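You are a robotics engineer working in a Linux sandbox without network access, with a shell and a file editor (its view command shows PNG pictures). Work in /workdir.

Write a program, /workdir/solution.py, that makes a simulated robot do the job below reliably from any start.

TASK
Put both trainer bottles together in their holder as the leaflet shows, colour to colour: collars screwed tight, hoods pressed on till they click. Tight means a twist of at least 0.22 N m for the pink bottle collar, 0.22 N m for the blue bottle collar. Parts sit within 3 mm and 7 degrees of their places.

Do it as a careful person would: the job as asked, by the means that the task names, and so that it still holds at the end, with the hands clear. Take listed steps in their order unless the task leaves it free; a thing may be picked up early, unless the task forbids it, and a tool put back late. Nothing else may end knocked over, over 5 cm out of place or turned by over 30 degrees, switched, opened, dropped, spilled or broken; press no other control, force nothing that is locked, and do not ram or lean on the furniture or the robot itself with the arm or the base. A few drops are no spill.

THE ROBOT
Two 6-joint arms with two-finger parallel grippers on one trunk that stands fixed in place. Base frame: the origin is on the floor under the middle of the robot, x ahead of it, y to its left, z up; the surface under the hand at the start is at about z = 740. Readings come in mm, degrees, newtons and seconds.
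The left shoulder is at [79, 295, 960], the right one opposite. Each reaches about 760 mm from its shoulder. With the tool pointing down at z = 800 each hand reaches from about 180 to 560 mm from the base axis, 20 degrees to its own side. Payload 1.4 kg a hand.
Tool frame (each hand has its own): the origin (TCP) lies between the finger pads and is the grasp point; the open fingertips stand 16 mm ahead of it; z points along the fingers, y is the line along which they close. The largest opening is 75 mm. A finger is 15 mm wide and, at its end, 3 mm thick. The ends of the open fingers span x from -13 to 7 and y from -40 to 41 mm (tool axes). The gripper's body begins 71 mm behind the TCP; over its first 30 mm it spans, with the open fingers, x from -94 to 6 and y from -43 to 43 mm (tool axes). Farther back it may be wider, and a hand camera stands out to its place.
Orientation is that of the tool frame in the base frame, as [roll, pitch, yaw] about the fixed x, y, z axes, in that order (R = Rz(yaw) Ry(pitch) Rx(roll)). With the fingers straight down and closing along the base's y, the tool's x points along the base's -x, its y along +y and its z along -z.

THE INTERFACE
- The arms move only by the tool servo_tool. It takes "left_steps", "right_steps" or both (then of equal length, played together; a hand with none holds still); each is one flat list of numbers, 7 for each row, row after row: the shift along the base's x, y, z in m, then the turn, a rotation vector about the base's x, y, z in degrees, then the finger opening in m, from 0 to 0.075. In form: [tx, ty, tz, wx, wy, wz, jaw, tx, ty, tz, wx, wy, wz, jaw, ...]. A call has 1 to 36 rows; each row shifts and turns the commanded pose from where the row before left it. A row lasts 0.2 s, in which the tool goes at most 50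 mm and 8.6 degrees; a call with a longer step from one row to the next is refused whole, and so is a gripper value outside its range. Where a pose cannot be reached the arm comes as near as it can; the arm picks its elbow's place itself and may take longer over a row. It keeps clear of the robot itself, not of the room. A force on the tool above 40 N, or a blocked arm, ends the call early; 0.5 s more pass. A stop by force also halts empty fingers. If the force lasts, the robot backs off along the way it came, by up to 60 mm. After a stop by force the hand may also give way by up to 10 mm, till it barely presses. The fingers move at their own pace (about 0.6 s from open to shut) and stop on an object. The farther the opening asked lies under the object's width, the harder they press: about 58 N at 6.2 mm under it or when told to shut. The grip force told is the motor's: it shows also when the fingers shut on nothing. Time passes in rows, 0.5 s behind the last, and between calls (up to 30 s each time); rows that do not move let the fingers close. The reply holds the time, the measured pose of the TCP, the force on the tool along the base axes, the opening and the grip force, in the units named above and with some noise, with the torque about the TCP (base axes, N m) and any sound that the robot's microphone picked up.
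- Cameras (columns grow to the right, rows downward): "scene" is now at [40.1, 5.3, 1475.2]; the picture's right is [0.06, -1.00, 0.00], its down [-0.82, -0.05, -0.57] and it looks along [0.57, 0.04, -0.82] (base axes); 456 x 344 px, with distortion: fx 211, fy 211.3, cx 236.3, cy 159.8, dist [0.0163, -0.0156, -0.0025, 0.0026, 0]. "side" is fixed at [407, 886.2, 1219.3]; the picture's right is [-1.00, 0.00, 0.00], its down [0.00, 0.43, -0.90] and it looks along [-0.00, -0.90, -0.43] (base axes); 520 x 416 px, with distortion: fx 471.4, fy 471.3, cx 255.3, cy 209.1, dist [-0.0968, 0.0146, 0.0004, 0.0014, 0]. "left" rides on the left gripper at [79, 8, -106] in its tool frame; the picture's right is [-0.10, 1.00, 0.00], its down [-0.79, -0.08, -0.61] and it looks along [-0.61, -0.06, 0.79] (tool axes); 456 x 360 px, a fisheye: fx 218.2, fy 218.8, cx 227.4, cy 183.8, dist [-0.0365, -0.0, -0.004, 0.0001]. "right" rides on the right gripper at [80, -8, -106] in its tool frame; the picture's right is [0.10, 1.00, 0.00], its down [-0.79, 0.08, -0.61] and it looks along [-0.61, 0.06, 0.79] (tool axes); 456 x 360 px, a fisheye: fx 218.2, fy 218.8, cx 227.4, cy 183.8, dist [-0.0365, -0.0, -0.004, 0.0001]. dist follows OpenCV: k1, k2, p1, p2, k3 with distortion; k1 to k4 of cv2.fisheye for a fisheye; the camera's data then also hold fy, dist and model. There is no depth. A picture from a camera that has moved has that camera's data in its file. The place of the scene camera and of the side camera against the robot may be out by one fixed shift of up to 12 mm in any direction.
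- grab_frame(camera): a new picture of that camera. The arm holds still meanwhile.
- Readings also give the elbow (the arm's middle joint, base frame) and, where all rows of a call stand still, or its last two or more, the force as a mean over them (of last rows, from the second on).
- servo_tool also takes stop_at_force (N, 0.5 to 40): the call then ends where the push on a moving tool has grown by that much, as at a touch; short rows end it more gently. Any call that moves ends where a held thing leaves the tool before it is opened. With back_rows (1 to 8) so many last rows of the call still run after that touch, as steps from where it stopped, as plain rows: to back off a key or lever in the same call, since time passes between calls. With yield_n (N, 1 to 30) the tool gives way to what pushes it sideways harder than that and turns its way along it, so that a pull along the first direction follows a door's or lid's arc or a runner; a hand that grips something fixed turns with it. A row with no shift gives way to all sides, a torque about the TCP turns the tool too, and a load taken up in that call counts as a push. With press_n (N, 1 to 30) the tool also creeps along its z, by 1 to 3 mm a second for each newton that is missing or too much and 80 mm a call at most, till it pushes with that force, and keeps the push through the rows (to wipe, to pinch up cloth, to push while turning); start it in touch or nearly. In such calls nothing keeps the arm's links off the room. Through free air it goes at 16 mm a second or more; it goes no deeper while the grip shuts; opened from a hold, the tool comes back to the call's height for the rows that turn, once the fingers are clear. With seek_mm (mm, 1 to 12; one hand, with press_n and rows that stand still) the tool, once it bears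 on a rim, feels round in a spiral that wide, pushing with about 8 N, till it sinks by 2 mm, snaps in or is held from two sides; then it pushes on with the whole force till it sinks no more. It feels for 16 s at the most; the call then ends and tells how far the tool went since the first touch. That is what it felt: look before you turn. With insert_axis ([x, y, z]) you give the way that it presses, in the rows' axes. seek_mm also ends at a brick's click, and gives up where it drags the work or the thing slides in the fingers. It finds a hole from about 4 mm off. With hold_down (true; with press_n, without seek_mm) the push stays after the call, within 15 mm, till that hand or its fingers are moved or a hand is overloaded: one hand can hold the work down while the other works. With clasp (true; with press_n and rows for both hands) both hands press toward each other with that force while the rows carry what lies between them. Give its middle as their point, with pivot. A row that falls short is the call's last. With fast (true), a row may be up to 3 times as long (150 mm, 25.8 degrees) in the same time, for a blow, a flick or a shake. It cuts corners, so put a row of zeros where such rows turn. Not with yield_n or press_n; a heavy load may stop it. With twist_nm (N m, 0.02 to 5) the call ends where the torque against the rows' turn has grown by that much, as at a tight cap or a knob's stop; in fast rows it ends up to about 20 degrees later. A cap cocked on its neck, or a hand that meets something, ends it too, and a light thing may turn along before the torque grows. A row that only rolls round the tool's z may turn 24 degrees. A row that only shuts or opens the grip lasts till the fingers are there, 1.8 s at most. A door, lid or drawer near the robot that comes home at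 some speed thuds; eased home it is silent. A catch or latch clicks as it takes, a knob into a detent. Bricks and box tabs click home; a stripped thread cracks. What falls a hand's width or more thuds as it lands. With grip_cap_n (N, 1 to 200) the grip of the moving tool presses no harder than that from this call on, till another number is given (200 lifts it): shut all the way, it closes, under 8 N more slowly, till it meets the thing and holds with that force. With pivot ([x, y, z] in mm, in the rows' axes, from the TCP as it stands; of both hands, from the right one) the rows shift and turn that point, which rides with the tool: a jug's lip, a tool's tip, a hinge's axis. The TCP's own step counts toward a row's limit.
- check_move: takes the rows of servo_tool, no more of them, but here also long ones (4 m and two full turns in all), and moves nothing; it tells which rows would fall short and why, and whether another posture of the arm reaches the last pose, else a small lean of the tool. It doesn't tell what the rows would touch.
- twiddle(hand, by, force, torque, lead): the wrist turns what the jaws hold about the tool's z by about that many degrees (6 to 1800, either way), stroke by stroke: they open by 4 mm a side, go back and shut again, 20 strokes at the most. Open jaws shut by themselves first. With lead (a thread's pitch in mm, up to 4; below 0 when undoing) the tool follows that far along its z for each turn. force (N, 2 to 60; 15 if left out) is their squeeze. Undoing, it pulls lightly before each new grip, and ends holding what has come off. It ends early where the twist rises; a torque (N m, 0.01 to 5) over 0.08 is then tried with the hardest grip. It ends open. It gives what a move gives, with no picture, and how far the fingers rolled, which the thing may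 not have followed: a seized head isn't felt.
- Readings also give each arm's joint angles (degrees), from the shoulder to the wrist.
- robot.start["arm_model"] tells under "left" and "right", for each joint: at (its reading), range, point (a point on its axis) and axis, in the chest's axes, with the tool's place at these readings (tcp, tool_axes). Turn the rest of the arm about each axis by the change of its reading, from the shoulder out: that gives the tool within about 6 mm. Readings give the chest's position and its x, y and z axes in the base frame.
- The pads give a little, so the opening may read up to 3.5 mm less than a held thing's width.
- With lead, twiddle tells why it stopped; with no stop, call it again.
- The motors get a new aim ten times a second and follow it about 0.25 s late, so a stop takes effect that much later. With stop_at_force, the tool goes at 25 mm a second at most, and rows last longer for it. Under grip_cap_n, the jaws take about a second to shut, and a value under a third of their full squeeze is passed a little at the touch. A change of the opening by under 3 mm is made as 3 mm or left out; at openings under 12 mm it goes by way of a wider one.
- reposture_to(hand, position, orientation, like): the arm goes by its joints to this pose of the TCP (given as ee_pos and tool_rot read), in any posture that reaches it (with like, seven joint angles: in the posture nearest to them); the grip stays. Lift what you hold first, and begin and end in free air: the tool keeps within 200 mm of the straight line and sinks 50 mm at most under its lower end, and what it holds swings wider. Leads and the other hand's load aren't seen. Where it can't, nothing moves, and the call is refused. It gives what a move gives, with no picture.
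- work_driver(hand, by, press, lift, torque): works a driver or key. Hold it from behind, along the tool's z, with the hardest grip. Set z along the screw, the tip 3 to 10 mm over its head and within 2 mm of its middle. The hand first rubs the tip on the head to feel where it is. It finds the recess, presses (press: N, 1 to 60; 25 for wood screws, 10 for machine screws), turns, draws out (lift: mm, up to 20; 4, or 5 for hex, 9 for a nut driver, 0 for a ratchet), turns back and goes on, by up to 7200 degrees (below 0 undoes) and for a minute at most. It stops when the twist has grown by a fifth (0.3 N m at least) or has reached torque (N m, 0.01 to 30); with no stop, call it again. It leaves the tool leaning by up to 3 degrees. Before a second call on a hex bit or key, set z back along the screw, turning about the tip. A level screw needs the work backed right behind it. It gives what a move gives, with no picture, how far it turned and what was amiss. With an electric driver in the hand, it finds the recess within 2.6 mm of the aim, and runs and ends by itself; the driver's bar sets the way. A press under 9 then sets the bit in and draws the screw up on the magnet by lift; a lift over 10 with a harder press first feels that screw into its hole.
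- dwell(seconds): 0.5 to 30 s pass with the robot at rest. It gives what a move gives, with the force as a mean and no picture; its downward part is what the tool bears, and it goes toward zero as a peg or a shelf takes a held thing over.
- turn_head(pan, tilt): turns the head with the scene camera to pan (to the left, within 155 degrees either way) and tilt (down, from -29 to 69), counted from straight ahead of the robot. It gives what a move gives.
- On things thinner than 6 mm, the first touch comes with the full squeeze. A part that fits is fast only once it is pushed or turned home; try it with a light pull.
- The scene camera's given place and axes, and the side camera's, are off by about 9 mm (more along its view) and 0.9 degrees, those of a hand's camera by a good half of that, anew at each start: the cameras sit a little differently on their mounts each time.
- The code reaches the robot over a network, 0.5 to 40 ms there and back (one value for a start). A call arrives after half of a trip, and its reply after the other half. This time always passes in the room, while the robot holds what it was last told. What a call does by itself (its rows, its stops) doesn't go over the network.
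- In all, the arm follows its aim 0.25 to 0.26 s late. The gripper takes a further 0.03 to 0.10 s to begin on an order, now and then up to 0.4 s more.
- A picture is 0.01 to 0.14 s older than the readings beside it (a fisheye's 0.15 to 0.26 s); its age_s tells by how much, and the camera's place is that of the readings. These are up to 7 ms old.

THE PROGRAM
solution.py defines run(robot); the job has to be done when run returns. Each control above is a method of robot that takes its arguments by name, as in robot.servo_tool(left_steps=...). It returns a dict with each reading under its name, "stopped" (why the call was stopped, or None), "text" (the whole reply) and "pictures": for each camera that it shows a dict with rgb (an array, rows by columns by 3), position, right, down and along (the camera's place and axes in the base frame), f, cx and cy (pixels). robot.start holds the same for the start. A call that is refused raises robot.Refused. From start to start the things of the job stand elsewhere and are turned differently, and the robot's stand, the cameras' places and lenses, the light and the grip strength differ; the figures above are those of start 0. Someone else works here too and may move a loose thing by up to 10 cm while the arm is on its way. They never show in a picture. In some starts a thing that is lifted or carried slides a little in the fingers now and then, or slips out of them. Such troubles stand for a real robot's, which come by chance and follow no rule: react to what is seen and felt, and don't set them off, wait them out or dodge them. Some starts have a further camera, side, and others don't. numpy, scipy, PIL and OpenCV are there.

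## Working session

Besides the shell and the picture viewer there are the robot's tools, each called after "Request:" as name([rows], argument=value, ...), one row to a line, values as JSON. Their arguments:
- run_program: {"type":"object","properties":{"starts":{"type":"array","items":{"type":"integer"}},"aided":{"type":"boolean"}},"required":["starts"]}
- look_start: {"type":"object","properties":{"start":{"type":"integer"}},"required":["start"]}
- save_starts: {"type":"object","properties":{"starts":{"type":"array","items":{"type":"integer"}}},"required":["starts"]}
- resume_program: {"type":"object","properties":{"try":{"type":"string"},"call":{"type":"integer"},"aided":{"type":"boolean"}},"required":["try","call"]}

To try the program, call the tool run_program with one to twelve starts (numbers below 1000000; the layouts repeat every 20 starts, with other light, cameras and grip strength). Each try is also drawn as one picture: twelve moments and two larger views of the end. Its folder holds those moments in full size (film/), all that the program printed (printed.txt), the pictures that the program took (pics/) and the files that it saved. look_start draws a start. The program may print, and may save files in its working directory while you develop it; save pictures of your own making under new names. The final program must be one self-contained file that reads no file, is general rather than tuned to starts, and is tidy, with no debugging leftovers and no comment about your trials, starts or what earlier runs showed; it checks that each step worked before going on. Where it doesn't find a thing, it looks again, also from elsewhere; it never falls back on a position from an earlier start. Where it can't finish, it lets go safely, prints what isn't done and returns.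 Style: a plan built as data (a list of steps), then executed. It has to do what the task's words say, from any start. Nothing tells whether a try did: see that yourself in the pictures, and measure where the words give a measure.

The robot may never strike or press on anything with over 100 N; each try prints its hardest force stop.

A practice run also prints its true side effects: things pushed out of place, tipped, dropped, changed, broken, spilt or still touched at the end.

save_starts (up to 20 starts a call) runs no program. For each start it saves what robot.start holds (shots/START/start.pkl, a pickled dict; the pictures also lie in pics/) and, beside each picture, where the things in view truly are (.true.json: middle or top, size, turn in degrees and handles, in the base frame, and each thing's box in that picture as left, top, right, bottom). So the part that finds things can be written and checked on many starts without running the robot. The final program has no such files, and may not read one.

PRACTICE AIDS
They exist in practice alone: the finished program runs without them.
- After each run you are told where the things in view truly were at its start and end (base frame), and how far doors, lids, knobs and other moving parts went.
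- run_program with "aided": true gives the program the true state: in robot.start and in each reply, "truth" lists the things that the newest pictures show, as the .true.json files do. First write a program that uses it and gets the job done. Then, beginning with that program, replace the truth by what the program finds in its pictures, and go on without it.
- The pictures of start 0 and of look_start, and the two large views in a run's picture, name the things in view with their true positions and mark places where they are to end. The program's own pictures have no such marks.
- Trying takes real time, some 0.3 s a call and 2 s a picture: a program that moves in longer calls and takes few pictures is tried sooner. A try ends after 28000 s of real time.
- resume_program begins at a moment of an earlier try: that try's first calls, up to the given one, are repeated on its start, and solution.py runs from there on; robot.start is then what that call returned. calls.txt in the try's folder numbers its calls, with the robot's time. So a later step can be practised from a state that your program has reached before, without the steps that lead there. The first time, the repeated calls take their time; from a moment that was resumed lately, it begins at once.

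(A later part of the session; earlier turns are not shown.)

```bash
cd /workdir; cat src/a_* src/b_*
```

```text
"""Puts two trainer bottles together in their holder.

The hand cameras find the parts by their outlines, and the same measurements calibrate the arms.
Each step of PLAN is planned round the things on the table, steered by sight and checked.
Lengths are in mm and angles in radians, unless a name or a docstring says degrees.
"""
import itertools
from contextlib import suppress
from dataclasses import dataclass

import cv2
import numpy as np
from scipy.spatial.distance import cdist
from scipy.spatial.transform import Rotation

cv2.setNumThreads(1)

# ---------------------------------------------------------------- geometry and kinematics

UP = np.array([0., 0., 1.])
TABLE = 740.
SIDE = {"left": 1, "right": -1}
OTHER = {"left": "right", "right": "left"}
JOINT_LOW = np.radians([-148, -88, 25, -88, -88, -118])
JOINT_HIGH = np.radians([148, 118, 175, 88, 88, 118])
WRIST_TO_TCP = np.array([44, 0, 166.3])
UPPER_ARM, FOREARM, WRIST = 264., np.array([-60., 0., 245.]), 74.
OPEN = 75.


def rx(a):
    c, s = np.cos(a), np.sin(a)
    return np.array([[1, 0, 0], [0, c, -s], [0, s, c]])


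def ry(a):
    c, s = np.cos(a), np.sin(a)
    return np.array([[c, 0, s], [0, 1, 0], [-s, 0, c]])


def rz(a):
    c, s = np.cos(a), np.sin(a)
    return np.array([[c, -s, 0], [s, c, 0], [0, 0, 1]])


def expm(v):
    return cv2.Rodrigues(np.asarray(v, float))[0]


def logm(R):
    return Rotation.from_matrix(R).as_rotvec()


def skew(v):
    return np.array([[0, -v[2], v[1]], [v[2], 0, -v[0]], [-v[1], v[0], 0]])


def norm(v):
    return np.linalg.norm(v, axis=-1)


def unit(v):
    return v / (norm(v)[..., None] + 1e-12)


def wrap(a, period=2 * np.pi):
    return (a + period / 2) % period - period / 2


def azimuth(v):
    return np.arctan2(v[1], v[0])


def turns(axes, points):
    """Twists (columns, about the origin) of turns about the axes through the points."""
    return np.r_[axes.T, np.cross(points, axes).T]


def shifts(axes):
    return np.r_[0 * axes.T, axes.T]


def about(point):
    """Takes a twist about the origin to the turn and the shift of a point."""
    A = np.eye(6)
    A[3:, :3] = -skew(point)
    return A


@dataclass
class Pose:
    R: np.ndarray
    p: np.ndarray

    def __matmul__(self, other):
        return Pose(self.R @ other.R, self.p + self.R @ other.p)

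    def inverse(self):
        return Pose(self.R.T, -self.R.T @ self.p)

    def apply(self, X):
        return X @ self.R.T + self.p

    def local(self, X):
        return (X - self.p) @ self.R

    def moved(self, shift):
        return Pose(self.R, self.p + shift)

    def turned(self, R, centre):
        return Pose(R @ self.R, centre + R @ (self.p - centre))

    def nudged(self, step):
        return Pose(expm(step[:3]) @ self.R, self.p + step[3:])

    def gap(self, goal):
        """The step that nudges this pose to the goal."""
        return np.r_[logm(goal.R @ self.R.T), goal.p - self.p]

    def apart(self, other):
        """How far two poses differ, a turn counting as the way of a point 80 mm out."""
        return norm(self.gap(other) * np.repeat([80, 1], 3))

    @property
    def yaw(self):
        return azimuth(self.R[:, 0])

    @property
    def lean(self):
        """Degrees between the z axis and the vertical."""
        return np.degrees(np.arccos(np.clip(self.R[2, 2], -1, 1)))


def pointing(yaw, tilt):
    """Tool axes with the fingers tilted from straight down toward a heading, both in degrees."""
    return rz(np.radians(yaw)) @ ry(np.radians(180 - tilt))


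def shoulder(hand):
    return np.array([60., 300. * SIDE[hand], 960.])


def forward(hand, q):
    """The tool's pose, and a point and the direction of each joint's axis."""
    R = rz(q[0])
    points, axes = [shoulder(hand), shoulder(hand) + 20 * R[:, 0]], [UP] + [R[:, 1]] * 3
    for angle, link in zip(q[1:4], (UPPER_ARM * UP, FOREARM, WRIST * UP)):
        R = R @ ry(angle)
        points.append(points[-1] + R @ link)
    R1 = R @ rx(q[4]) @ rz(q[5])
    return (Pose(R1, points[-1] + R1 @ WRIST_TO_TCP), np.array(points + points[-1:]),
            np.array(axes + [R[:, 0], R1[:, 2]]))


def inverse(hand, pose):
    """Joint angles for a tool pose, or None where it is out of reach."""
    w = pose.p - pose.R @ WRIST_TO_TCP - shoulder(hand)
    heading = azimuth(w)
    L = rz(-heading) @ pose.R
    pitch = np.arctan2(L[0, 2], L[2, 2]) % (2 * np.pi)
    swing = -np.arcsin(np.clip(L[1, 2], -1, 1))
    M = rx(-swing) @ ry(-pitch) @ L
    out = np.hypot(w[0], w[1]) - 20 - WRIST * np.sin(pitch)
    up = w[2] - WRIST * np.cos(pitch)
    fore = norm(FOREARM)
    c = (out ** 2 + up ** 2 - UPPER_ARM ** 2 - fore ** 2) / (2 * UPPER_ARM * fore)
    if abs(c) > 1:
        return None
    bend = np.arccos(c)
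    lift = np.arctan2(out, up) - np.arctan2(fore * np.sin(bend), UPPER_ARM + fore * c)
    elbow = bend + np.arctan2(-FOREARM[0], FOREARM[2])
    return np.array([heading, lift, elbow, pitch - lift - elbow, swing, np.arctan2(M[1, 0], M[0, 0])])


def joint_room(q):
    """Degrees left to the nearest joint limit."""
    return -99. if q is None else np.degrees(min((q - JOINT_LOW).min(), (JOINT_HIGH - q).min()))


def read_pose(reading, hand):
    R = Rotation.from_euler("xyz", reading[hand + "_tool_rot"], degrees=True).as_matrix()
    return Pose(R, np.array(reading[hand + "_ee_pos"], float))


def read_joints(reading, hand):
    s, a = SIDE[hand], reading[hand + "_joint angles"]
    return np.radians([-s * a[0], a[1], a[3], a[4], -s * (a[5] - 90), -s * a[6]])


# ---------------------------------------------------------------- the arms and their cameras

FINGER_FRONT, FINGER_TIP = 7.1, 15.5
FINGER_THICKNESS = ([-72, -62, -50, -35, -20, -12, -4, 5, 15], [28, 27.5, 23.35, 17.18, 10.86, 7.49, 5.86, 4.3, 2.5])
FINGER_BACK = ([-72, -45, -35, -25, -15, -5, 5, 15], [-80, -48.12, -40.49, -33.64, -27.12, -20.77, -13.78, -4.33])
LINK_WEIGHTS = np.array([14.4, 9.6, 4.6, 3.9, 6.9])


class Lens:
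    """A fisheye lens."""

    def __init__(self, picture):
        self.f = np.array([picture["f"], picture["fy"]])
        self.centre = np.array([picture["cx"], picture["cy"]])
        self.k = np.array(picture["dist"], float)
        self.size = picture["rgb"].shape[:2]
        v, u = np.indices(self.size)
        self.lit = ((np.hypot(u - self.centre[0], v - self.centre[1]) < self.f[0])
                    & (u > 3) & (v > 3) & (u < self.size[1] - 4) & (v < self.size[0] - 4))

    def stretch(self, angle):
        a, k = np.minimum(angle * angle, 2.2), self.k
        return 1 + a * (k[0] + a * (k[1] + a * (k[2] + a * k[3])))

    def project(self, X):
        r = np.hypot(X[..., 0], X[..., 1]) + 1e-9
        angle = np.arctan2(r, X[..., 2])
        return X[..., :2] * (angle * self.stretch(angle) / r)[..., None] * self.f + self.centre

    def rays(self, pixels):
        m = (pixels - self.centre) / self.f
        angle = r = norm(m)[..., None] + 1e-12
        for _ in range(8):
            angle = r / self.stretch(angle)
        return np.concatenate([m * np.sin(angle) / r, np.cos(angle)], -1)


def sample(image, pixels, how=cv2.INTER_LINEAR):
    pixels = pixels.astype(np.float32)
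    return cv2.remap(image, pixels[..., 0], pixels[..., 1], how, borderMode=cv2.BORDER_REPLICATE)


def peaks(score, strength):
    """For each row the column of the best score, and the fraction of a column to the strength's crest."""
    k = score[:, 1:-1].argmax(1) + 1
    a, b, c = (strength[np.arange(len(k)), k + d] for d in (-1, 0, 1))
    return k, np.clip(.5 * (a - c) / np.minimum(a - 2 * b + c, -1e-3), -1, 1)


class Arm:
    """Tells where the tool and its camera truly are at given joint readings.

    The errors x are: joint offsets, sag under gravity, shift and tilt of the arm's foot,
    turn and shift of the camera on its mount, and a small rest that changes with the posture.
    """
    OFFSET, SAG, FOOT, TILT, MOUNT, REST = (slice(0, 6), slice(6, 10), slice(10, 13), slice(13, 15),
                                            slice(15, 21), slice(21, 27))
    SIZE = 27
    MEAN = np.r_[np.zeros(6), np.radians([.05, .05, .42, .42]), np.zeros(17)]
    SPREAD = np.r_[np.radians([1.5, 1.5, 1.5, 3, 3, 3, .04, .08, .15, .3]), 10, 7, 6,
                   np.radians([.7, .7, .45, .45, .45]), 6, 6, 6, np.radians([.12] * 3), .6, .6, .6]

    def __init__(self, hand, start):
        picture = start["pictures"][hand]
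        u, _, v = np.linalg.svd(np.array([picture["right"], picture["down"], picture["along"]], float).T)
        self.hand, self.lens, self.x = hand, Lens(picture), self.MEAN.copy()
        self.nominal_mount = read_pose(start, hand).inverse() @ Pose(u @ v, np.array(picture["position"], float))
        self.q, self.jaw = read_joints(start, hand), start[hand + "_gripper_width"]
        self.white_balance = np.ones(3, np.float32)

    def fit_white_balance(self, shots):
        pixels = np.concatenate([shot.rgb[::3, ::3].reshape(-1, 3) for shot in shots])
        pixels = pixels[pixels.max(1) < 250]
        white = pixels[pixels.min(1) >= np.percentile(pixels.min(1), 92)].mean(0)
        self.white_balance = (white.mean() / white).astype(np.float32)

    def gravity(self, q):
        """Torques (N m) of the arm's weight on the four joints that sag."""
        tool, points, axes = forward(self.hand, q)
        centres = np.r_[(points[1:4] + points[2:5]) / 2, [points[4], points[4] + 80 * tool.R[:, 2]]]
        arms = np.array([LINK_WEIGHTS[j - 1:] @ (centres[j - 1:] - points[j]) for j in range(1, 5)]) / 1000
        return arms[:, 0] * axes[1:5, 1] - arms[:, 1] * axes[1:5, 0]

    def bend(self, q):
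        return self.x[self.OFFSET] + np.r_[0, self.x[self.SAG] * self.gravity(q), 0]

    def foot(self):
        level = Pose(np.eye(3), self.x[self.FOOT])
        return level.turned(expm(np.r_[self.x[self.TILT], 0]), shoulder(self.hand))

    def tool(self, q=None):
        q = self.q if q is None else q
        return (self.foot() @ forward(self.hand, q + self.bend(q))[0]).nudged(self.x[self.REST])

    def mount(self):
        return self.nominal_mount.nudged(self.x[self.MOUNT])

    def camera(self, q=None):
        return self.tool(q) @ self.mount()

    def joints_for(self, pose):
        """The joint readings at which the tool truly has this pose, or None."""
        true = inverse(self.hand, self.foot().inverse() @ pose.nudged(-self.x[self.REST]))
        return None if true is None else true - self.bend(true - self.x[self.OFFSET])

    def twists(self, q=None):
        """How the tool and the camera move with each of the errors."""
        q = self.q if q is None else q
        tool, points, axes = forward(self.hand, q + self.bend(q))
        J = np.zeros((6, self.SIZE))
        J[:, self.OFFSET] = turns(axes, points + self.x[self.FOOT])
        J[:, self.SAG] = J[:, 1:5] * self.gravity(q)
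        J[:, self.FOOT] = shifts(np.eye(3))
        J[:, self.TILT] = turns(np.eye(3)[:2], shoulder(self.hand))
        tool = self.tool(q)
        J[:, self.REST] = np.c_[turns(np.eye(3), tool.p), shifts(np.eye(3))]
        K = J.copy()
        K[:, self.MOUNT] = np.c_[turns(tool.R.T, tool.apply(self.mount().p)), shifts(tool.R.T)]
        return J, K

    def finger_edges(self, jaw, mount):
        """Pixels on the fingers' outline in the hand's own camera, and their outward normals."""
        zo, zi = np.linspace(13, -48, 40), np.linspace(13, -40, 24)
        pixels, normals = [], []
        for side in (1, -1):
            outer = np.c_[FINGER_FRONT + 0 * zo, side * (jaw / 2 + np.interp(zo, *FINGER_THICKNESS)), zo]
            inner = np.c_[np.interp(zi, *FINGER_BACK), side * jaw / 2 + 0 * zi, zi]
            tip = np.array([[FINGER_FRONT, side * (jaw / 2 + 1.25), FINGER_TIP]] * 4)
            outer, inner, tip = (self.lens.project(mount.local(X)) for X in (outer, inner, tip))
            for line, outward in ((outer, side), (inner, -side)):
                n = np.gradient(line, axis=0)[:, ::-1] * [1, -1]
                pixels.append(line)
                normals.append(n * np.sign(n[:, :1]) * outward)
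            pixels.append(tip)
            normals.append(tip - (outer[3] + inner[2]) / 2)
        return np.concatenate(pixels), unit(np.concatenate(normals))

    def fit_mount(self, shots):
        """Places the camera on the hand by the outline of the dark fingers; returns the fit's information."""
        prior = np.diag(self.SPREAD[self.MOUNT] ** -2.)
        greys = [shot.rgb.mean(2, dtype=np.float32) for shot in shots]
        for reach in (26, 22, 18, 12, 8, 5, 3, 2, 2, 2):
            H, b, mount = prior.copy(), -prior @ self.x[self.MOUNT], self.mount()
            for grey, shot in zip(greys, shots):
                U, n = self.finger_edges(shot.jaw, mount)
                t = np.arange(-reach - 3, reach + 3.01, .5)
                I = sample(grey, U[:, None] + n[:, None] * t[:, None], cv2.INTER_CUBIC)
                rise = I[:, 7:-5] - I[:, 5:-7]
                score = rise * (I[:, 2:-10] < np.median(grey[270:290, 200:250]) + 45)
                k, fraction = peaks(score, rise)
                off = t[6:-6][k] + .5 * fraction
                w = np.clip((score[np.arange(len(k)), k] - 8) / 30, 0, 1) / (1 + (4 * off / reach) ** 2)
                J = np.array([((self.finger_edges(shot.jaw, mount.nudged(e * 1e-4))[0] - U) * n).sum(1) / 1e-4
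                              for e in np.eye(6)])
                H += 4 * (J * w) @ J.T / len(shots)
                b += 4 * J @ (w * off) / len(shots)
            self.x[self.MOUNT] += np.linalg.solve(H, b)
        return H

    def gripper_mask(self, jaw, grow):
        """The pixels of the hand's own camera that its gripper covers."""
        mask, z = np.zeros(self.lens.size, np.uint8), np.linspace(16, -72, 23)
        y = np.linspace(-70, 70, 15)
        palm = self.lens.project(self.mount().local(np.c_[FINGER_FRONT + 0 * y, y, -58 + 0 * y]))
        polygons = [np.r_[palm, [[palm[-1, 0], len(mask)], [palm[0, 0], len(mask)]]]]
        for side in (1, -1):
            outer = np.c_[FINGER_FRONT + 0 * z, side * (jaw / 2 + np.interp(z, *FINGER_THICKNESS)), z]
            for x in (np.interp(z, *FINGER_BACK), FINGER_FRONT + 0 * z):
                inner = np.c_[x, side * jaw / 2 + 0 * z, z]
                polygons.append(self.lens.project(self.mount().local(np.r_[outer, inner[::-1]])))
        for polygon in polygons:
            cv2.fillPoly(mask, [np.round(polygon).astype(np.int32)], 1)
        return cv2.dilate(mask, np.ones((2 * grow + 1,) * 2, np.uint8)) > 0


@dataclass
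class Shot:
    """A picture of a hand's camera, with the arm's joints and the opening of its fingers."""
    arm: Arm
    rgb: np.ndarray
    q: np.ndarray
    jaw: float


def matched_rays(shots):
    """Features that two shots share: the shots' numbers and the rays in their cameras."""
    rays, codes, pairs = [], [], []
    for shot in shots:
        free = shot.arm.lens.lit & ~shot.arm.gripper_mask(shot.jaw, 6)
        grey = cv2.cvtColor(shot.rgb, cv2.COLOR_RGB2GRAY)
        keys, code = cv2.SIFT_create(contrastThreshold=.015).detectAndCompute(grey, free.astype(np.uint8))
        small = np.array([key.size < 10 for key in keys])
        rays.append(shot.arm.lens.rays(np.array([key.pt for key in keys])[small] - .25))
        codes.append(np.sqrt(code[small] / code[small].sum(1, keepdims=True)))
    for i, j in itertools.combinations(range(len(shots)), 2):
        alike = codes[i] @ codes[j].T
        best, two = alike.argmax(1), 1 - np.partition(alike, -2, axis=1)[:, -2:]
        sure = (alike.argmax(0)[best] == np.arange(len(best))) & (two[:, 1] < .6 * two[:, 0])
        if sure.sum() > 12:
            pairs.append((np.full(sure.sum(), i), np.full(sure.sum(), j), rays[i][sure], rays[j][best[sure]]))
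    return [np.concatenate(column) for column in zip(*pairs)]


def calibrate(arms, shots):
    """Fits the arms' errors so that the rays of shared features meet; returns their covariance."""
    n, size = len(shots), len(arms) * Arm.SIZE
    prior = np.diag(np.r_[np.tile(Arm.SPREAD, len(arms)), np.tile(Arm.SPREAD[Arm.REST], n)] ** -2.)
    for k, arm in enumerate(arms):
        own = slice(k * Arm.SIZE + Arm.MOUNT.start, k * Arm.SIZE + Arm.MOUNT.stop)
        prior[own, own] = arm.fit_mount([shot for shot in shots if shot.arm is arm])
        arm.fit_white_balance([shot for shot in shots if shot.arm is arm])
    I, J, rays_i, rays_j = matched_rays(shots)
    change, rows = np.zeros(size + 6 * n), np.arange(len(I))
    for scale in (15, 10, 8, 5, 4, 3, 2, 2, 1.5, 1, 1, .7, .7, .6, .6, .6):
        G, cameras = np.zeros((n, 6, len(change))), []
        for i, shot in enumerate(shots):
            k, rest = arms.index(shot.arm) * Arm.SIZE, slice(size + 6 * i, size + 6 * i + 6)
            cameras.append((shot.arm.tool(shot.q).nudged(change[rest])) @ shot.arm.mount())
            moves = about(cameras[-1].p) @ shot.arm.twists(shot.q)[1]
            G[i, :, k:k + Arm.REST.start], G[i, :, rest] = moves[:, :Arm.REST.start], moves[:, Arm.REST]
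        R, C = np.array([c.R for c in cameras]), np.array([c.p for c in cameras])
        a, b, t = np.einsum("nij,nj->ni", R[I], rays_i), np.einsum("nij,nj->ni", R[J], rays_j), C[I] - C[J]
        ta, tb, tt = ((t * v).sum(1, keepdims=True) for v in (a, b, t))
        span = np.sqrt(2 * tt - ta ** 2 - tb ** 2) + 1e-6
        miss = (t * np.cross(a, b)).sum(1, keepdims=True) / span
        f = miss / span
        along = np.cross(a, b) - f * (2 * t - ta * a - tb * b)
        M = np.zeros((len(I), n, 6))
        M[rows, I] = np.c_[np.cross(a, np.cross(b, t)) + f * ta * np.cross(a, t), along] / span
        M[rows, J] = np.c_[np.cross(b, np.cross(t, a)) + f * tb * np.cross(b, t), -along] / span
        focal, G = arms[0].lens.f[0], G.reshape(6 * n, -1)
        M, miss = focal * M.reshape(len(I), -1), focal * miss[:, 0]
        w = ((tt > 25 ** 2) & (span ** 2 > .1 * tt))[:, 0] / (1 + (miss / scale) ** 2) ** (1 + .5 * (scale < 2))
        w /= (2 * scale) ** 2
        H = G.T @ ((M.T * w) @ M) @ G + prior
        step = -np.linalg.solve(H, G.T @ (M.T @ (w * miss)) + prior @ change)
        change += step
        for k, arm in enumerate(arms):
            arm.x += step[k * Arm.SIZE:(k + 1) * Arm.SIZE]
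    return np.linalg.inv(H)[:size, :size]
```

```bash
cd /workdir; cat src/c_*
```

```text
# ---------------------------------------------------------------- the parts and their outlines

HIDDEN, WHITE, PAINTED, BORDER = -1, 0, 1, 2
MODEL_ERROR = np.r_[np.radians([1., 1., 1.]), .2, .2, .2]
HUE = dict(pink=[.7, -.7, 0], blue=[-.7, 0, .7], green=[-.55, .8, -.25], yellow=[.55, .25, -.8])


class Shape:
    """A turned part: its section as corners (r, z, paint of the next side), and its handles if it has any."""
    CELLS = 4
    HANDLE_RADIUS = 4.9
    step = .9

    def __init__(self, section, handle=None):
        self.corners = np.array([c[:2] for c in section], float)
        self.paint = np.array([c[2] if len(c) > 2 else PAINTED for c in section])
        self.sides = np.roll(self.corners, -1, 0) - self.corners
        self.normals = unit(self.sides[:, ::-1] * [1, -1])
        self.handle = None if handle is None else np.array(handle, float)
        extent = self.corners if handle is None else np.r_[self.corners, self.handle + [5, -5]]
        self.low, self.top, self.width = extent[:, 1].min(), extent[:, 1].max(), extent[:, 0].max()
        self.radius = self.corners[:, 0].max()
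        self.middle = UP * (self.low + self.top) / 2
        self.bound = np.hypot(self.width, (self.top - self.low) / 2) + 1
        painted = self.corners[(self.paint == PAINTED) | (np.roll(self.paint, 1) == PAINTED)]
        self.mark = UP * np.average(painted[:, 1], weights=painted[:, 0])
        self.grid = np.zeros((int((self.top - self.low + 4) * self.CELLS), int((self.width + 2) * self.CELLS)), np.uint8)
        cv2.fillPoly(self.grid, [self.cell(self.corners)], 2 if (self.paint == WHITE).any() else 1)
        if handle is not None:
            line = cv2.polylines(np.ones_like(self.grid), [self.cell(self.handle)], False, 0)
            self.to_handle = cv2.distanceTransform(line, cv2.DIST_L2, 5) / self.CELLS

    def cell(self, rz_points):
        return np.round((rz_points - [0, self.low - 2]) * self.CELLS).astype(np.int32)

    def solid(self, X):
        """0 outside the part, 1 inside a painted part, 2 inside a white one."""
        row = np.clip(((X[..., 2] - self.low + 2) * self.CELLS + .5).astype(int), 0, len(self.grid) - 1)

        def column(r):
            return np.minimum((r * self.CELLS + .5).astype(int), self.grid.shape[1] - 1)

        inside = self.grid[row, column(np.hypot(X[..., 0], X[..., 1]))]
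        if self.handle is None:
            return inside
        return inside | (np.hypot(self.to_handle[row, column(abs(X[..., 0]))], X[..., 1]) < self.HANDLE_RADIUS)

    def outline(self, eye, step):
        """Edge points as seen from the eye, the normals away from their paint, and their kinds."""
        points, normals, kinds = [], [], []
        away, facing = np.hypot(eye[0], eye[1]) + 1e-9, np.arctan2(eye[1], eye[0])

        def round_axis(r, z, angle):
            return np.c_[r * np.cos(angle + facing), r * np.sin(angle + facing), z + 0 * angle]

        def spread(start, side, spacing):
            count = max(1, int(norm(side) / spacing + .5))
            return start + side * ((np.arange(count) + .5) / count)[:, None]

        def add(X, N, kind):
            points.append(X)
            normals.append(N)
            kinds.extend([kind] * len(X))

        for i, (r, z) in enumerate(self.corners):
            n0, n1, paint0, paint1 = self.normals[i - 1], self.normals[i], self.paint[i - 1], self.paint[i]
            if r > 1 and HIDDEN not in (paint0, paint1):
                angle = np.linspace(0, 2 * np.pi, int(2 * np.pi * r / step) + 3, endpoint=False)
                front0, front1 = (n[0] * (away * np.cos(angle) - r) + n[1] * (eye[2] - z) for n in (n0, n1))
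                if paint0 != paint1:
                    keep, kind = (front0 > 0) & (front1 > 0), BORDER
                    out = self.sides[i] if paint0 else -self.sides[i - 1]
                else:
                    keep, kind, out = (front0 * front1 < 0) & (n0[0] * n1[1] > n0[1] * n1[0]), paint0, n0 + n1
                X = round_axis(r, z, angle[keep])
                N = np.cross(np.cross(UP, X), X - eye)
                add(X, N * np.sign((N * round_axis(*out, angle[keep])).sum(1, keepdims=True)), kind)
            if abs(n1[0]) > .05 and paint1 != HIDDEN and max(r, r + self.sides[i, 0]) > 1:
                c = (r - n1[1] * (eye[2] - z) / n1[0]) / away
                for angle in (np.arccos(c), -np.arccos(c)) if abs(c) < 1 else ():
                    along = spread(self.corners[i], self.sides[i], step)
                    angles = np.full(len(along), angle)
                    add(round_axis(*along.T, angles), round_axis(*n1, angles), paint1)
        for a, b in zip(self.handle, self.handle[1:]) if self.handle is not None else ():
            along = spread(a, b - a, 1.5 * step)
            for flip in (1, -1):
                X = np.c_[flip * along[:, 0], 0 * along[:, 0], along[:, 1]]
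                N = unit(np.cross([flip * (b - a)[0], 0, (b - a)[1]], X - eye))
                add(np.r_[X + N * self.HANDLE_RADIUS, X - N * self.HANDLE_RADIUS], np.r_[N, -N], PAINTED)
        return np.concatenate(points), unit(np.concatenate(normals)), np.array(kinds)


SHAPES = dict(
    well=Shape([(28.1, 8), (32.6, 6.6), (32, 27.6), (28.2, 27.6)]),
    bottle=Shape([(0, 0, WHITE), (25, 0, WHITE), (26.5, 2, WHITE), (26.8, 66.4), (26.8, 78.6, WHITE),
                  (25.8, 88.2, WHITE), (20.2, 94, WHITE), (20.2, 112, WHITE), (17.5, 112, WHITE),
                  (17.5, 90, HIDDEN), (0, 90, HIDDEN)]),
    ring=Shape([(20.5, 0), (26.1, -.3), (26.1, 6.1), (20.3, 6.1)],
               handle=[(29, 2), (41.5, 1), (46, -3), (52, -16), (50, -37), (41, -54)]),
    straw=Shape([(0, 0, HIDDEN), (3.7, 0, HIDDEN), (3.7, 44, HIDDEN), (3.7, 46), (3.7, 80.6), (16.3, 80.6),
                 (16.3, 85.6), (20.2, 85.6), (20.2, 87.7), (7.3, 87.7), (7.3, 98), (0, 98, HIDDEN)]),
    teat=Shape([(0, 0), (20, 0), (20, 2.7), (16.5, 2.7), (16.5, 10), (14.5, 17), (9.8, 22), (5.6, 28),
                (5.6, 39), (0, 39)]),
    collar=Shape([(21.3, 0), (25.5, 0), (25.9, 18.7), (23.2, 18.7), (23.3, 24.8), (16.3, 24.8), (16.3, 20),
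                  (21.3, 20)]),
    hood=Shape([(0, 0), (25.8, 0), (25.3, 18), (23.8, 28), (21.8, 35), (16, 40.5), (8, 43), (0, 44)]),
)
SOFT = dict(teat=11.2)
DISC = Shape([(0, -3), (20, -3), (20, .5), (0, .5)])


class Squeezed:
    """A soft shape, narrowed to a share of its width along a direction."""

    def __init__(self, shape, direction, share):
        self.shape, self.squeeze = shape, np.eye(3) - (1 - share) * np.outer(direction, direction)
        self.relax = np.linalg.inv(self.squeeze)

    def __getattr__(self, name):
        return getattr(self.shape, name)

    def solid(self, X):
        return self.shape.solid(X @ self.relax)

    def outline(self, eye, step):
        X, N, kind = self.shape.outline(eye @ self.relax, step)
        return X @ self.squeeze, unit(N @ self.relax), kind


class Gripper:
    """A gripper as something that hides edges."""
    middle, bound, step = np.array([-25., 0., -35.]), 110., 1.5

    def __init__(self, jaw):
        self.jaw = jaw

    def solid(self, X):
        x, y, z = X[..., 0], abs(X[..., 1]) - self.jaw / 2, X[..., 2]
        finger = (z < FINGER_TIP + 1.5) & (y > 0) & (y < np.interp(z, *FINGER_THICKNESS) + 1.5)
        palm = (z < -56) & (abs(X[..., 1]) < 70)
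        return 3 * ((finger | palm) & (x < FINGER_FRONT + 1.5) & (x > np.interp(z, *FINGER_BACK) - 1.5))


class Part:
    """A part of the job. Its place is in the base frame, or in the tool frame of the arm that holds it."""

    def __init__(self, kind, colour, place=None):
        self.kind, self.colour, self.place = kind, colour, place
        self.paint = dict(straw="green", teat="yellow").get(kind, colour)
        self.arm = None
        self.fitted = False

    def __str__(self):
        return f"{self.colour} {self.kind}"

    @property
    def shape(self):
        if self.arm and self.kind in SOFT:
            return Squeezed(SHAPES[self.kind], self.place.R[1], np.clip((self.arm.jaw + .6) / SOFT[self.kind], .5, 1))
        return SHAPES[self.kind]

    @property
    def pose(self):
        return self.arm.tool() @ self.place if self.arm else self.place


def tint(pixels, paint):
    """How strongly pixels have a paint's colour: under 0.5 not, over 1 surely. Shade and glare both dull it."""
    r, g, b = pixels[..., 0], pixels[..., 1], pixels[..., 2]
    vivid = np.interp(r + g + b, [0, 280, 450, 765], [.2, 1, 1, .45]).astype(np.float32)
    if paint == "pink":
        return np.minimum((r - g - .8 * np.maximum(g - b, 0)) / vivid / 38, 2 - (g - b) / vivid / 12)
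    if paint == "blue":
        return (b - r) / vivid / 33
    if paint == "green":
        return (g - np.maximum(r, b)) / vivid / 28
    return np.min([(np.minimum(r, g) - b) / vivid / 36, (r - g) / vivid / 8 + .5, (r - 40) / 35], 0)


def first_hit(shape, pose, eye, rays):
    """How far the rays run till they meet the shape, and what they meet there."""
    start, rays = pose.local(eye), rays @ pose.R
    closest = rays @ (shape.middle - start)
    near = norm(start + rays * closest[:, None] - shape.middle) < shape.bound
    distance, what = np.full(len(rays), np.inf), np.zeros(len(rays), int)
    if near.any():
        t = (closest[near, None] + np.arange(-shape.bound, shape.bound, shape.step)).astype(np.float32)
        met = shape.solid(start.astype(np.float32) + rays[near, None].astype(np.float32) * t[..., None]) * (t > 0)
        first = np.arange(len(t)), (met > 0).argmax(1)
        what[near], distance[near] = met[first], np.where(met[first] > 0, t[first], np.inf)
    return distance, what


def enough(outline):
    return (outline[2] != WHITE).sum() >= 15


class View:
    """A shot with its camera's pose and the things that stand in its way, as (shape, pose, paint)."""

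    def __init__(self, shot, camera, blockers):
        self.image, self.lens = shot.rgb * shot.arm.white_balance, shot.arm.lens
        self.camera, self.blockers, self.tints = camera, blockers, {}

    def project(self, X):
        return self.lens.project(self.camera.local(X))

    def painted(self, paint):
        if paint not in self.tints:
            self.tints[paint] = np.clip(2 * tint(self.image, paint) - .7, 0, 1) * self.lens.lit
        return self.tints[paint]

    def on_level(self, pixel, height):
        """Where a pixel's ray comes down to a height."""
        ray = self.camera.R @ self.lens.rays(pixel)
        return self.camera.p + ray * (height - self.camera.p[2]) / min(ray[2], -.05)

    def visible(self, part, pose, blockers):
        """The points of the part's outline that show, in its own frame, with their normals and kinds."""
        eye = self.camera.p
        distance = norm(pose.apply(part.shape.middle) - eye)
        X, N, kind = part.shape.outline(pose.local(eye), max(1.5, distance / 110))
        beside = pose.apply(X + N * max(.8, distance / 200))
        shows = sample(self.lens.lit.view(np.uint8), self.project(beside)[None], cv2.INTER_NEAREST)[0] > 0
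        for shape, place, paint in [(part.shape, pose, part.paint)] + blockers:
            k = np.nonzero(shows)[0]
            reach, what = first_hit(shape, place, eye, unit(beside[k] - eye))
            slack = 8 * (kind[k] == BORDER) * (place is pose)
            merges = (what == 1) & (paint == part.paint) & (kind[k] == PAINTED) | (what == 2) & (kind[k] == WHITE)
            shows[k[merges | (reach < norm(beside[k] - eye) - slack)]] = False
        return X[shows], N[shows], kind[shows]

    def trace(self, pose, outline):
        """The outline's pixels, their normals, and how the pixels move along these with a shift of the points."""
        X, N = pose.apply(outline[0]), outline[1] @ pose.R.T
        U = self.project(X)
        G = np.stack([self.project(X + .1 * e) - U for e in np.eye(3)], -1) * 10
        n = unit(np.einsum("nij,nj->ni", G, np.cross(N, X - self.camera.p))[:, ::-1] * [1, -1])
        n *= np.sign(np.einsum("ni,nij,nj->n", n, G, N))[:, None]
        return U, n, np.einsum("ni,nij->nj", n, G)

    def edges(self, paint, U, n, kind, reach):
        """Pixels from the outline to the picture's edges along the normals, and how sure each one is."""
        t = np.arange(-reach - 3, reach + 3.01, .5)
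        line, aside = U[:, None] + n[:, None] * t[:, None], n[:, None, ::-1] * [.7, -.7]
        I = np.maximum(sum(sample(self.image, line + s * aside, cv2.INTER_CUBIC) for s in (1, -1)) / 2, 0)
        light = 100 * (I / 150) ** 1.5
        change = (light[:, 7:-5] - light[:, 5:-7] + .5 * (light[:, 8:-4] - light[:, 4:-8])) / 2
        white, c = (kind == WHITE)[:, None], tint(I, paint)
        strength = np.where(white, norm(change), .35 * norm(change) + 2 * np.maximum(-change @ HUE[paint], 0))
        inner, outer = np.max([c[:, 4:-8], c[:, 2:-10], c[:, :-12]], 0), np.minimum(c[:, 9:-3], c[:, 11:-1])
        sure = np.clip(2.5 * (inner - outer) - .5, 0, 1) * np.clip(3 * inner - 1, 0, 1) * np.clip(2 - 2 * outer, 0, 1)
        sure = np.where(white, .3 * (I[:, 3:-9].min(2) > .8 * I[:, 3:-9].max(2)) * (inner < .5), sure)
        sure[:, 1:-1] *= (strength[:, 1:-1] >= strength[:, 2:]) & (strength[:, 1:-1] >= strength[:, :-2])
        k, fraction = peaks(np.sqrt(strength) * sure / (1 + (t[6:-6] / reach / 1.3) ** 2), strength)
        best = np.arange(len(k)), k
        return t[6:-6][k] + .5 * fraction, sure[best] * np.clip((strength[best] - 3) / 12, 0, 1)

    def measure(self, part, pose, outline, reach):
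        """The share of the outline that the picture bears out, and normal equations for the part's turn and shift.

        They allow for an outline that is drawn a little too wide, and for the error of the part's model.
        """
        X, _, kind = outline
        U, n, G = self.trace(pose, outline)
        off, sure = self.edges(part.paint, U, n, kind, reach)
        support = np.mean((np.minimum(1.5 * sure, 1) * (abs(off) < .6 * reach))[kind != WHITE])
        w = sure / (off ** 2 + (.3 * reach) ** 2) / 2 * np.clip((support - .25) / .2, 0, 1)
        J = np.c_[np.cross(X @ pose.R.T, G), G, kind != WHITE]
        H, g = (J.T * w) @ J, J.T @ (w * off)
        widening = H[:6, 6] / (H[6, 6] + 1 / .3 ** 2)
        H, g = H[:6, :6] - np.outer(widening, H[6, :6]), g[:6] - widening * g[6]
        keep = np.eye(6) - H @ np.linalg.inv(H + np.diag(MODEL_ERROR ** -2.))
        return support, keep @ H, keep @ g

    def match(self, part, pose, radius):
        """Slides the part on its level to where its paint fits the picture best, within so many pixels."""
        outline = self.visible(part, pose, [])
        if not enough(outline):
            return 0., pose
        U, n, _ = (v[outline[2] != WHITE] for v in self.trace(pose, outline))
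        grid = np.arange(-radius, radius + .1, max(1., radius / 14))
        moves = np.stack(np.meshgrid(grid, grid), -1).reshape(-1, 1, 2)
        inner, outer = (sample(self.painted(part.paint), U + moves + d * n) for d in (-1.3, 2.2))
        scores = (inner * (1 - outer)).mean(1)
        mark = pose.apply(part.shape.mark)
        found = self.on_level(self.project(mark) + moves[scores.argmax(), 0], mark[2])
        return scores.max(), pose.moved((found - mark) * [1, 1, 0])

    def patches(self, paint, known):
        """Middles and radii (pixels) of the patches of a paint that none of the known parts accounts for."""
        mask = (self.painted(paint) > .6).astype(np.uint8)
        for part in known:
            if part.paint == paint:
                X, N, kind = part.shape.outline(part.pose.local(self.camera.p), 5.)
                hull = cv2.convexHull(self.project(part.pose.apply((X + 3 * N)[kind != WHITE])).astype(np.int32))
                cv2.fillConvexPoly(mask, hull, 0)
        _, _, boxes, middles = cv2.connectedComponentsWithStats(mask)
        return [(middle, max(box[2:4]) / 2) for box, middle in zip(boxes[1:], middles[1:]) if box[4] > 40]
```

```bash
cd /workdir; cat src/d_*
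```

```text
# ---------------------------------------------------------------- what is where

KINDS = ("well", "bottle", "ring", "straw", "teat", "collar", "hood")
COLOURS = ("pink", "blue")
TRAY, PLATE, NECK = 4., 8., 112.
POSTS = dict(ring=(25., 60.), straw=(7., 46.))
POSTS_ON_TRAY, TRAY_HALF, TRAY_RIM = np.array([[45., 55., 0.], [88., -25., 0.]]), np.array([118., 108.]), 12.
REST_HEIGHT = dict(well=0., bottle=TRAY / 2, ring=TRAY + 59.5, straw=TRAY, teat=TRAY, collar=TRAY, hood=TRAY)
WORKSPACE = np.array([[180., -580.], [760., 580.]])
SIGHT = 480.
SURE, SEEN = .6, .45


def spread(tilt, yaw, across, height):
    """Standard deviations of a part's place, from degrees and mm."""
    return np.r_[np.radians([tilt, tilt, yaw]), across, across, height]


class World:
    """A Kalman filter over the arms' errors and the parts' places, fed with the outlines in the pictures."""

    def __init__(self, start):
        self.arms = {hand: Arm(hand, start) for hand in SIDE}
        self.parts = {(colour, kind): Part(kind, colour) for colour in COLOURS for kind in KINDS}
        self.slot, size = {}, 0
        for thing in [*self.arms.values(), *self.parts.values()]:
            width = Arm.SIZE if isinstance(thing, Arm) else 6
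            self.slot[thing], size = slice(size, size + width), size + width
        self.cov = np.diag(np.r_[Arm.SPREAD, Arm.SPREAD, np.ones(6 * len(self.parts))] ** 2)
        self.last_seen = {arm: arm.q for arm in self.arms.values()}
        self.stands, self.trays, self.back = {}, {}, WORKSPACE[1, 0]

    def known(self):
        return [part for part in self.parts.values() if part.place is not None]

    def stack(self, colour):
        """The parts that have been fitted in a well, from the bottom up."""
        return [self.parts[colour, kind] for kind in KINDS if self.parts[colour, kind].fitted]

    def note_fixtures(self):
        """Rings and straws stand on posts, which tell where their trays are; the leaflet leans behind them all."""
        for colour in COLOURS:
            loose = [p for p in self.known() if p.colour == colour and not p.arm and not p.fitted and p.pose.lean < 15]
            posted = [p for p in loose if p.kind in POSTS and abs(p.pose.p[2] - TABLE - REST_HEIGHT[p.kind]) < 8]
            self.stands.update({p: (*p.pose.p[:2], POSTS[p.kind][0], TABLE + TRAY + POSTS[p.kind][1]) for p in posted})
            small = [p.pose.p for p in loose if p.kind in ("teat", "collar", "hood")]
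            if len(posted) == 2 and small:
                ring, straw = (np.r_[p.pose.p[:2], TABLE + TRAY] for p in posted)
                trays = []
                for a, b in (POSTS_ON_TRAY, POSTS_ON_TRAY * [-1, 1, 1]):
                    R = rz(azimuth(straw - ring) - azimuth(b - a))
                    trays.append(Pose(R, ring - R @ a))
                self.trays[colour] = min(trays, key=lambda tray: norm(tray.p - np.mean(small, 0)))
        if self.stands:
            self.back = max(stand[0] for stand in self.stands.values()) + 70

    def sort_by_colour(self, kind):
        """Of two parts that look alike, each goes with the bottle whose other parts are nearer."""
        pair = [self.parts[colour, kind] for colour in COLOURS]
        others = [[p.pose.p for p in self.known() if p.paint == colour and p.kind != "well"] for colour in COLOURS]
        if all(part.place is not None for part in pair) and all(others):
            if (pair[0].pose.p - pair[1].pose.p) @ (np.mean(others[0], 0) - np.mean(others[1], 0)) < 0:
                for colour, part in zip(COLOURS, pair[::-1]):
                    part.colour, self.parts[colour, kind] = colour, part

    def seat(self, part):
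        """The pose of a part when it is home."""
        R = rz(azimuth(self.parts["blue", "well"].pose.p - self.parts["pink", "well"].pose.p))
        if part.kind == "bottle":
            return Pose(R, self.parts[part.colour, "well"].pose.p + UP * PLATE)
        mouth = self.parts[part.colour, "bottle"].pose.apply(UP * NECK)
        return Pose(R, mouth + UP * (HANDLING[part.kind].seat - NECK))

    def calibrate(self, shots):
        size = 2 * Arm.SIZE
        self.cov[:size, :size] = 2 * calibrate(list(self.arms.values()), shots)

    def put(self, part, place, deviations, arm=None):
        """Gives a part a new place, forgetting what was known of the old one."""
        own = self.slot[part]
        part.place, part.arm = place, arm
        self.cov[own, :] = self.cov[:, own] = 0
        self.cov[own, own] = np.diag(deviations ** 2)

    def loosen(self, parts, deviations):
        """Allows for the parts having moved together by about so much."""
        for a, b in itertools.product(parts, repeat=2):
            self.cov[self.slot[a], self.slot[b]] += np.diag(deviations ** 2)

    def unsettle(self):
        """Allows for the holder having slid on the table, and the bottles in their wells."""
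        stacks = [[p for p in self.stack(colour) if not p.arm] for colour in COLOURS]
        self.loosen([self.parts[colour, "well"] for colour in COLOURS] + stacks[0] + stacks[1], spread(0, 0, .8, 0))
        for stack in stacks:
            self.loosen(stack, spread(0, 0, .6, .1))

    def forget_rest(self, arm, q):
        """The rest of an arm's error fades as its posture changes."""
        keep = .97 * np.exp(-np.degrees(norm(q - self.last_seen[arm])) / 25)
        own = slice(self.slot[arm].start + Arm.REST.start, self.slot[arm].stop)
        self.last_seen[arm] = q
        arm.x[Arm.REST] *= keep
        self.cov[own, :] *= keep
        self.cov[:, own] *= keep
        self.cov[own, own] += (1 - keep ** 2) * np.diag(Arm.SPREAD[Arm.REST] ** 2)

    def view(self, shot):
        grippers = [(Gripper(shot.jaw), shot.arm.tool(shot.q), None)]
        if shot.q is shot.arm.q:
            other = self.arms[OTHER[shot.arm.hand]]
            grippers.append((Gripper(other.jaw), other.tool(), None))
        return View(shot, shot.arm.camera(shot.q), grippers)

    def blockers(self, view, part, pose):
        disc = [(DISC, Pose(np.eye(3), np.r_[pose.p[:2], TABLE + REST_HEIGHT["ring"]]), None)]
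        return (view.blockers + [(p.shape, p.pose, p.paint) for p in self.known() if p is not part]
                + disc * (part.kind == "ring" and not part.arm and not part.fitted))

    def relative(self, part, pose, shot, camera_twists):
        """How the part turns and shifts against the camera with each number of the state."""
        J, A = np.zeros((6, len(self.cov))), about(pose.p)
        J[:, self.slot[shot.arm]] -= A @ camera_twists
        J[:, self.slot[part]] = np.eye(6)
        if part.arm:
            J[:, self.slot[part.arm]] += A @ part.arm.twists()[0]
            J[:, self.slot[part]] = np.kron(np.eye(2), part.arm.tool().R)
        return J

    def advance(self, step):
        for arm in self.arms.values():
            arm.x += step[self.slot[arm]]
        for part in self.known():
            part.place = part.place.nudged(step[self.slot[part]])

    def observe(self, shot, parts=None):
        """Corrects arms and parts by a picture; tells for each part in view what share of its outline is there."""
        for arm in self.arms.values():
            self.forget_rest(arm, shot.q if arm is shot.arm else arm.q)
        view, twists, outlines, reaches, support = self.view(shot), shot.arm.twists(shot.q)[1], {}, {}, {}
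        for part in self.known() if parts is None else parts:
            pose = part.pose
            distance = norm(pose.p - view.camera.p)
            if distance < SIGHT:
                J = self.relative(part, pose, shot, twists)[3:]
                doubt = np.sqrt(np.trace(J @ self.cov @ J.T)) * view.lens.f[0] / distance
                reaches[part] = np.clip(2 * doubt, 3, 12), np.clip(1.8 * view.lens.f[0] / distance, 2, 4)
        prior, moved = np.linalg.inv(self.cov), np.zeros(len(self.cov))
        H = prior
        for turn, share in enumerate((1, .7, .45, .3, .2, 0, 0)):
            view.camera, H, g = shot.arm.camera(shot.q), prior.copy(), -prior @ moved
            for part, (first_reach, last_reach) in reaches.items():
                pose = part.pose
                if turn == 0 or turn == 3 and first_reach > 4:
                    outlines[part] = view.visible(part, pose, self.blockers(view, part, pose))
                if enough(outlines[part]):
                    reach = round(max(last_reach, first_reach * share))
                    support[part], local, pull = view.measure(part, pose, outlines[part], reach)
                    J = self.relative(part, pose, shot, twists)
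                    H += J.T @ local @ J
                    g += J.T @ pull
            step = np.linalg.solve(H, g)
            self.advance(step)
            moved += step
        self.cov = np.linalg.inv(H)
        self.cov = (self.cov + self.cov.T) / 2
        return support

    def fit(self, views, part, pose, deviations):
        """Fits a guess to the nearest views that show it; returns the share of its outline that is there, and the pose."""
        outlines = {}
        for view in sorted(views, key=lambda v: norm(v.camera.p - pose.p)):
            if len(outlines) < 5 and norm(view.camera.p - pose.p) < SIGHT:
                outline = view.visible(part, pose, self.blockers(view, part, pose))
                if enough(outline):
                    outlines[view] = outline
        prior, moved, shares = np.diag(deviations ** -2.), np.zeros(6), [0.]
        for reach in (9, 7, 5, 3, 2, 2) if outlines else ():
            shares, Hs, gs = zip(*(view.measure(part, pose, outline, reach) for view, outline in outlines.items()))
            step = np.linalg.solve(prior + sum(Hs), sum(gs) - prior @ moved)
            pose, moved = pose.nudged(step), moved + step
        counts = [(outline[2] != WHITE).sum() for outline in outlines.values()] or [0]
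        return np.dot(shares, counts) / (sum(counts) + 12), pose

    def refit(self, shots, part, guesses, deviations, least):
        """Gives a part the pose that fits best of those near the guesses, if so much of its outline is there."""
        views = [self.view(shot) for shot in shots]
        share, pose = max((self.fit(views, part, guess, deviations) for guess in guesses), key=lambda fit: fit[0])
        if share > least:
            self.put(part, part.arm.tool().inverse() @ pose if part.arm else pose, deviations / 3, part.arm)
        return share > least

    def guesses(self, view, middle, radius, parts, poses_of):
        """The parts' best places for a patch of their paint, the likeliest first."""
        found = []
        for part in {p.kind: p for p in parts[::-1]}.values():
            matches = [(0., None)]
            for pose in poses_of(part):
                mark = pose.apply(part.shape.mark)
                spot = view.on_level(middle, mark[2])
                distance = norm(spot - view.camera.p)
                inside = (spot[:2] > WORKSPACE[0]).all() and (spot[:2] < WORKSPACE[1]).all()
                if inside and distance < SIGHT and 10 < radius * distance / view.lens.f[0] < 110:
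                    matches.append(view.match(part, pose.moved(spot - mark), radius))
            score, pose = max(matches, key=lambda m: m[0])
            if score > .3:
                found.append((score, part, view.match(part, pose, 4)[1]))
        return sorted(found, key=lambda f: -f[0])[:3]

    def find(self, shots, parts, poses_of, doubt):
        """Looks for parts in the shots and gives those that it finds their places; doubt is the cameras' error in mm."""
        views, options = [self.view(shot) for shot in shots], []
        for part in parts:
            part.place = part.arm = None

        def accept(least):
            for share, like, pose, rest in sorted(options, key=lambda option: -option[0]):
                wanted = [p for p in parts if p.place is None and (p.kind, p.paint) == (like.kind, like.paint)]
                middle = pose.apply(like.shape.mark)
                if wanted and share > least and all(norm(p.pose.apply(p.shape.mark) - middle) > 25 for p in self.known()):
                    self.put(wanted[0], Pose(pose.R, np.r_[pose.p[:2], rest]), spread(1, 8, 8, 2 if like.kind == "bottle" else .7))

        for view, paint in itertools.product(views, HUE):
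            for middle, radius in view.patches(paint, self.known()):
                missing = [p for p in parts if p.place is None and p.paint == paint]
                for _, part, pose in self.guesses(view, middle, radius, missing, poses_of):
                    share, fitted = self.fit(views, part, pose, spread(1.5, 15, 15, doubt))
                    options.append((share - (fitted.p - pose.p)[2] ** 2 / (8 * doubt) ** 2, part, fitted, pose.p[2]))
                accept(.72)
        accept(SEEN)

    def missing(self, shots, parts, least):
        """Those of the parts that the shots should show and don't, neither at their places nor just beside them."""
        seen = [self.observe(shot) for shot in shots]
        return [p for p in parts if p.place is None
                or max((s[p] for s in seen if p in s), default=1) < least
                and not self.refit(shots, p, [p.pose], spread(8, 10, 4, 3), SURE)]

    def recheck(self, shots):
        """Finds the parts that are no longer where they were; what stands in the holder goes with it."""
        loose = [p for p in self.parts.values() if not p.arm and not p.fitted]
        for part in loose:
            self.loosen([part], spread(1, 4, 4, .5))
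        gone = self.missing(shots, loose, SURE)
        self.find(shots, gone, standing, 4)
        if any(self.parts[colour, "well"].place is None for colour in COLOURS):
            return
        for colour in COLOURS:
            for part in self.stack(colour) if self.parts[colour, "well"] in gone else ():
                seat = self.seat(part).p
                self.put(part, Pose(part.pose.R, np.r_[seat[:2], part.pose.p[2]]), spread(1, 10, 2, 1))
        tops = [p for colour in COLOURS for p in self.stack(colour)[-1:] if p.kind not in ("ring", "collar")]
        gone = self.missing(shots, tops, SEEN)
        for part in gone:
            part.fitted = False
        self.find(shots, gone, standing, 4)
        self.note_fixtures()


def standing(part):
    """The poses of a part as it is laid out."""
    yaws = np.arange(0, 180, 22.5) if part.kind == "ring" else [0]
    return [Pose(rz(np.radians(yaw)), UP * (TABLE + REST_HEIGHT[part.kind])) for yaw in yaws]
```

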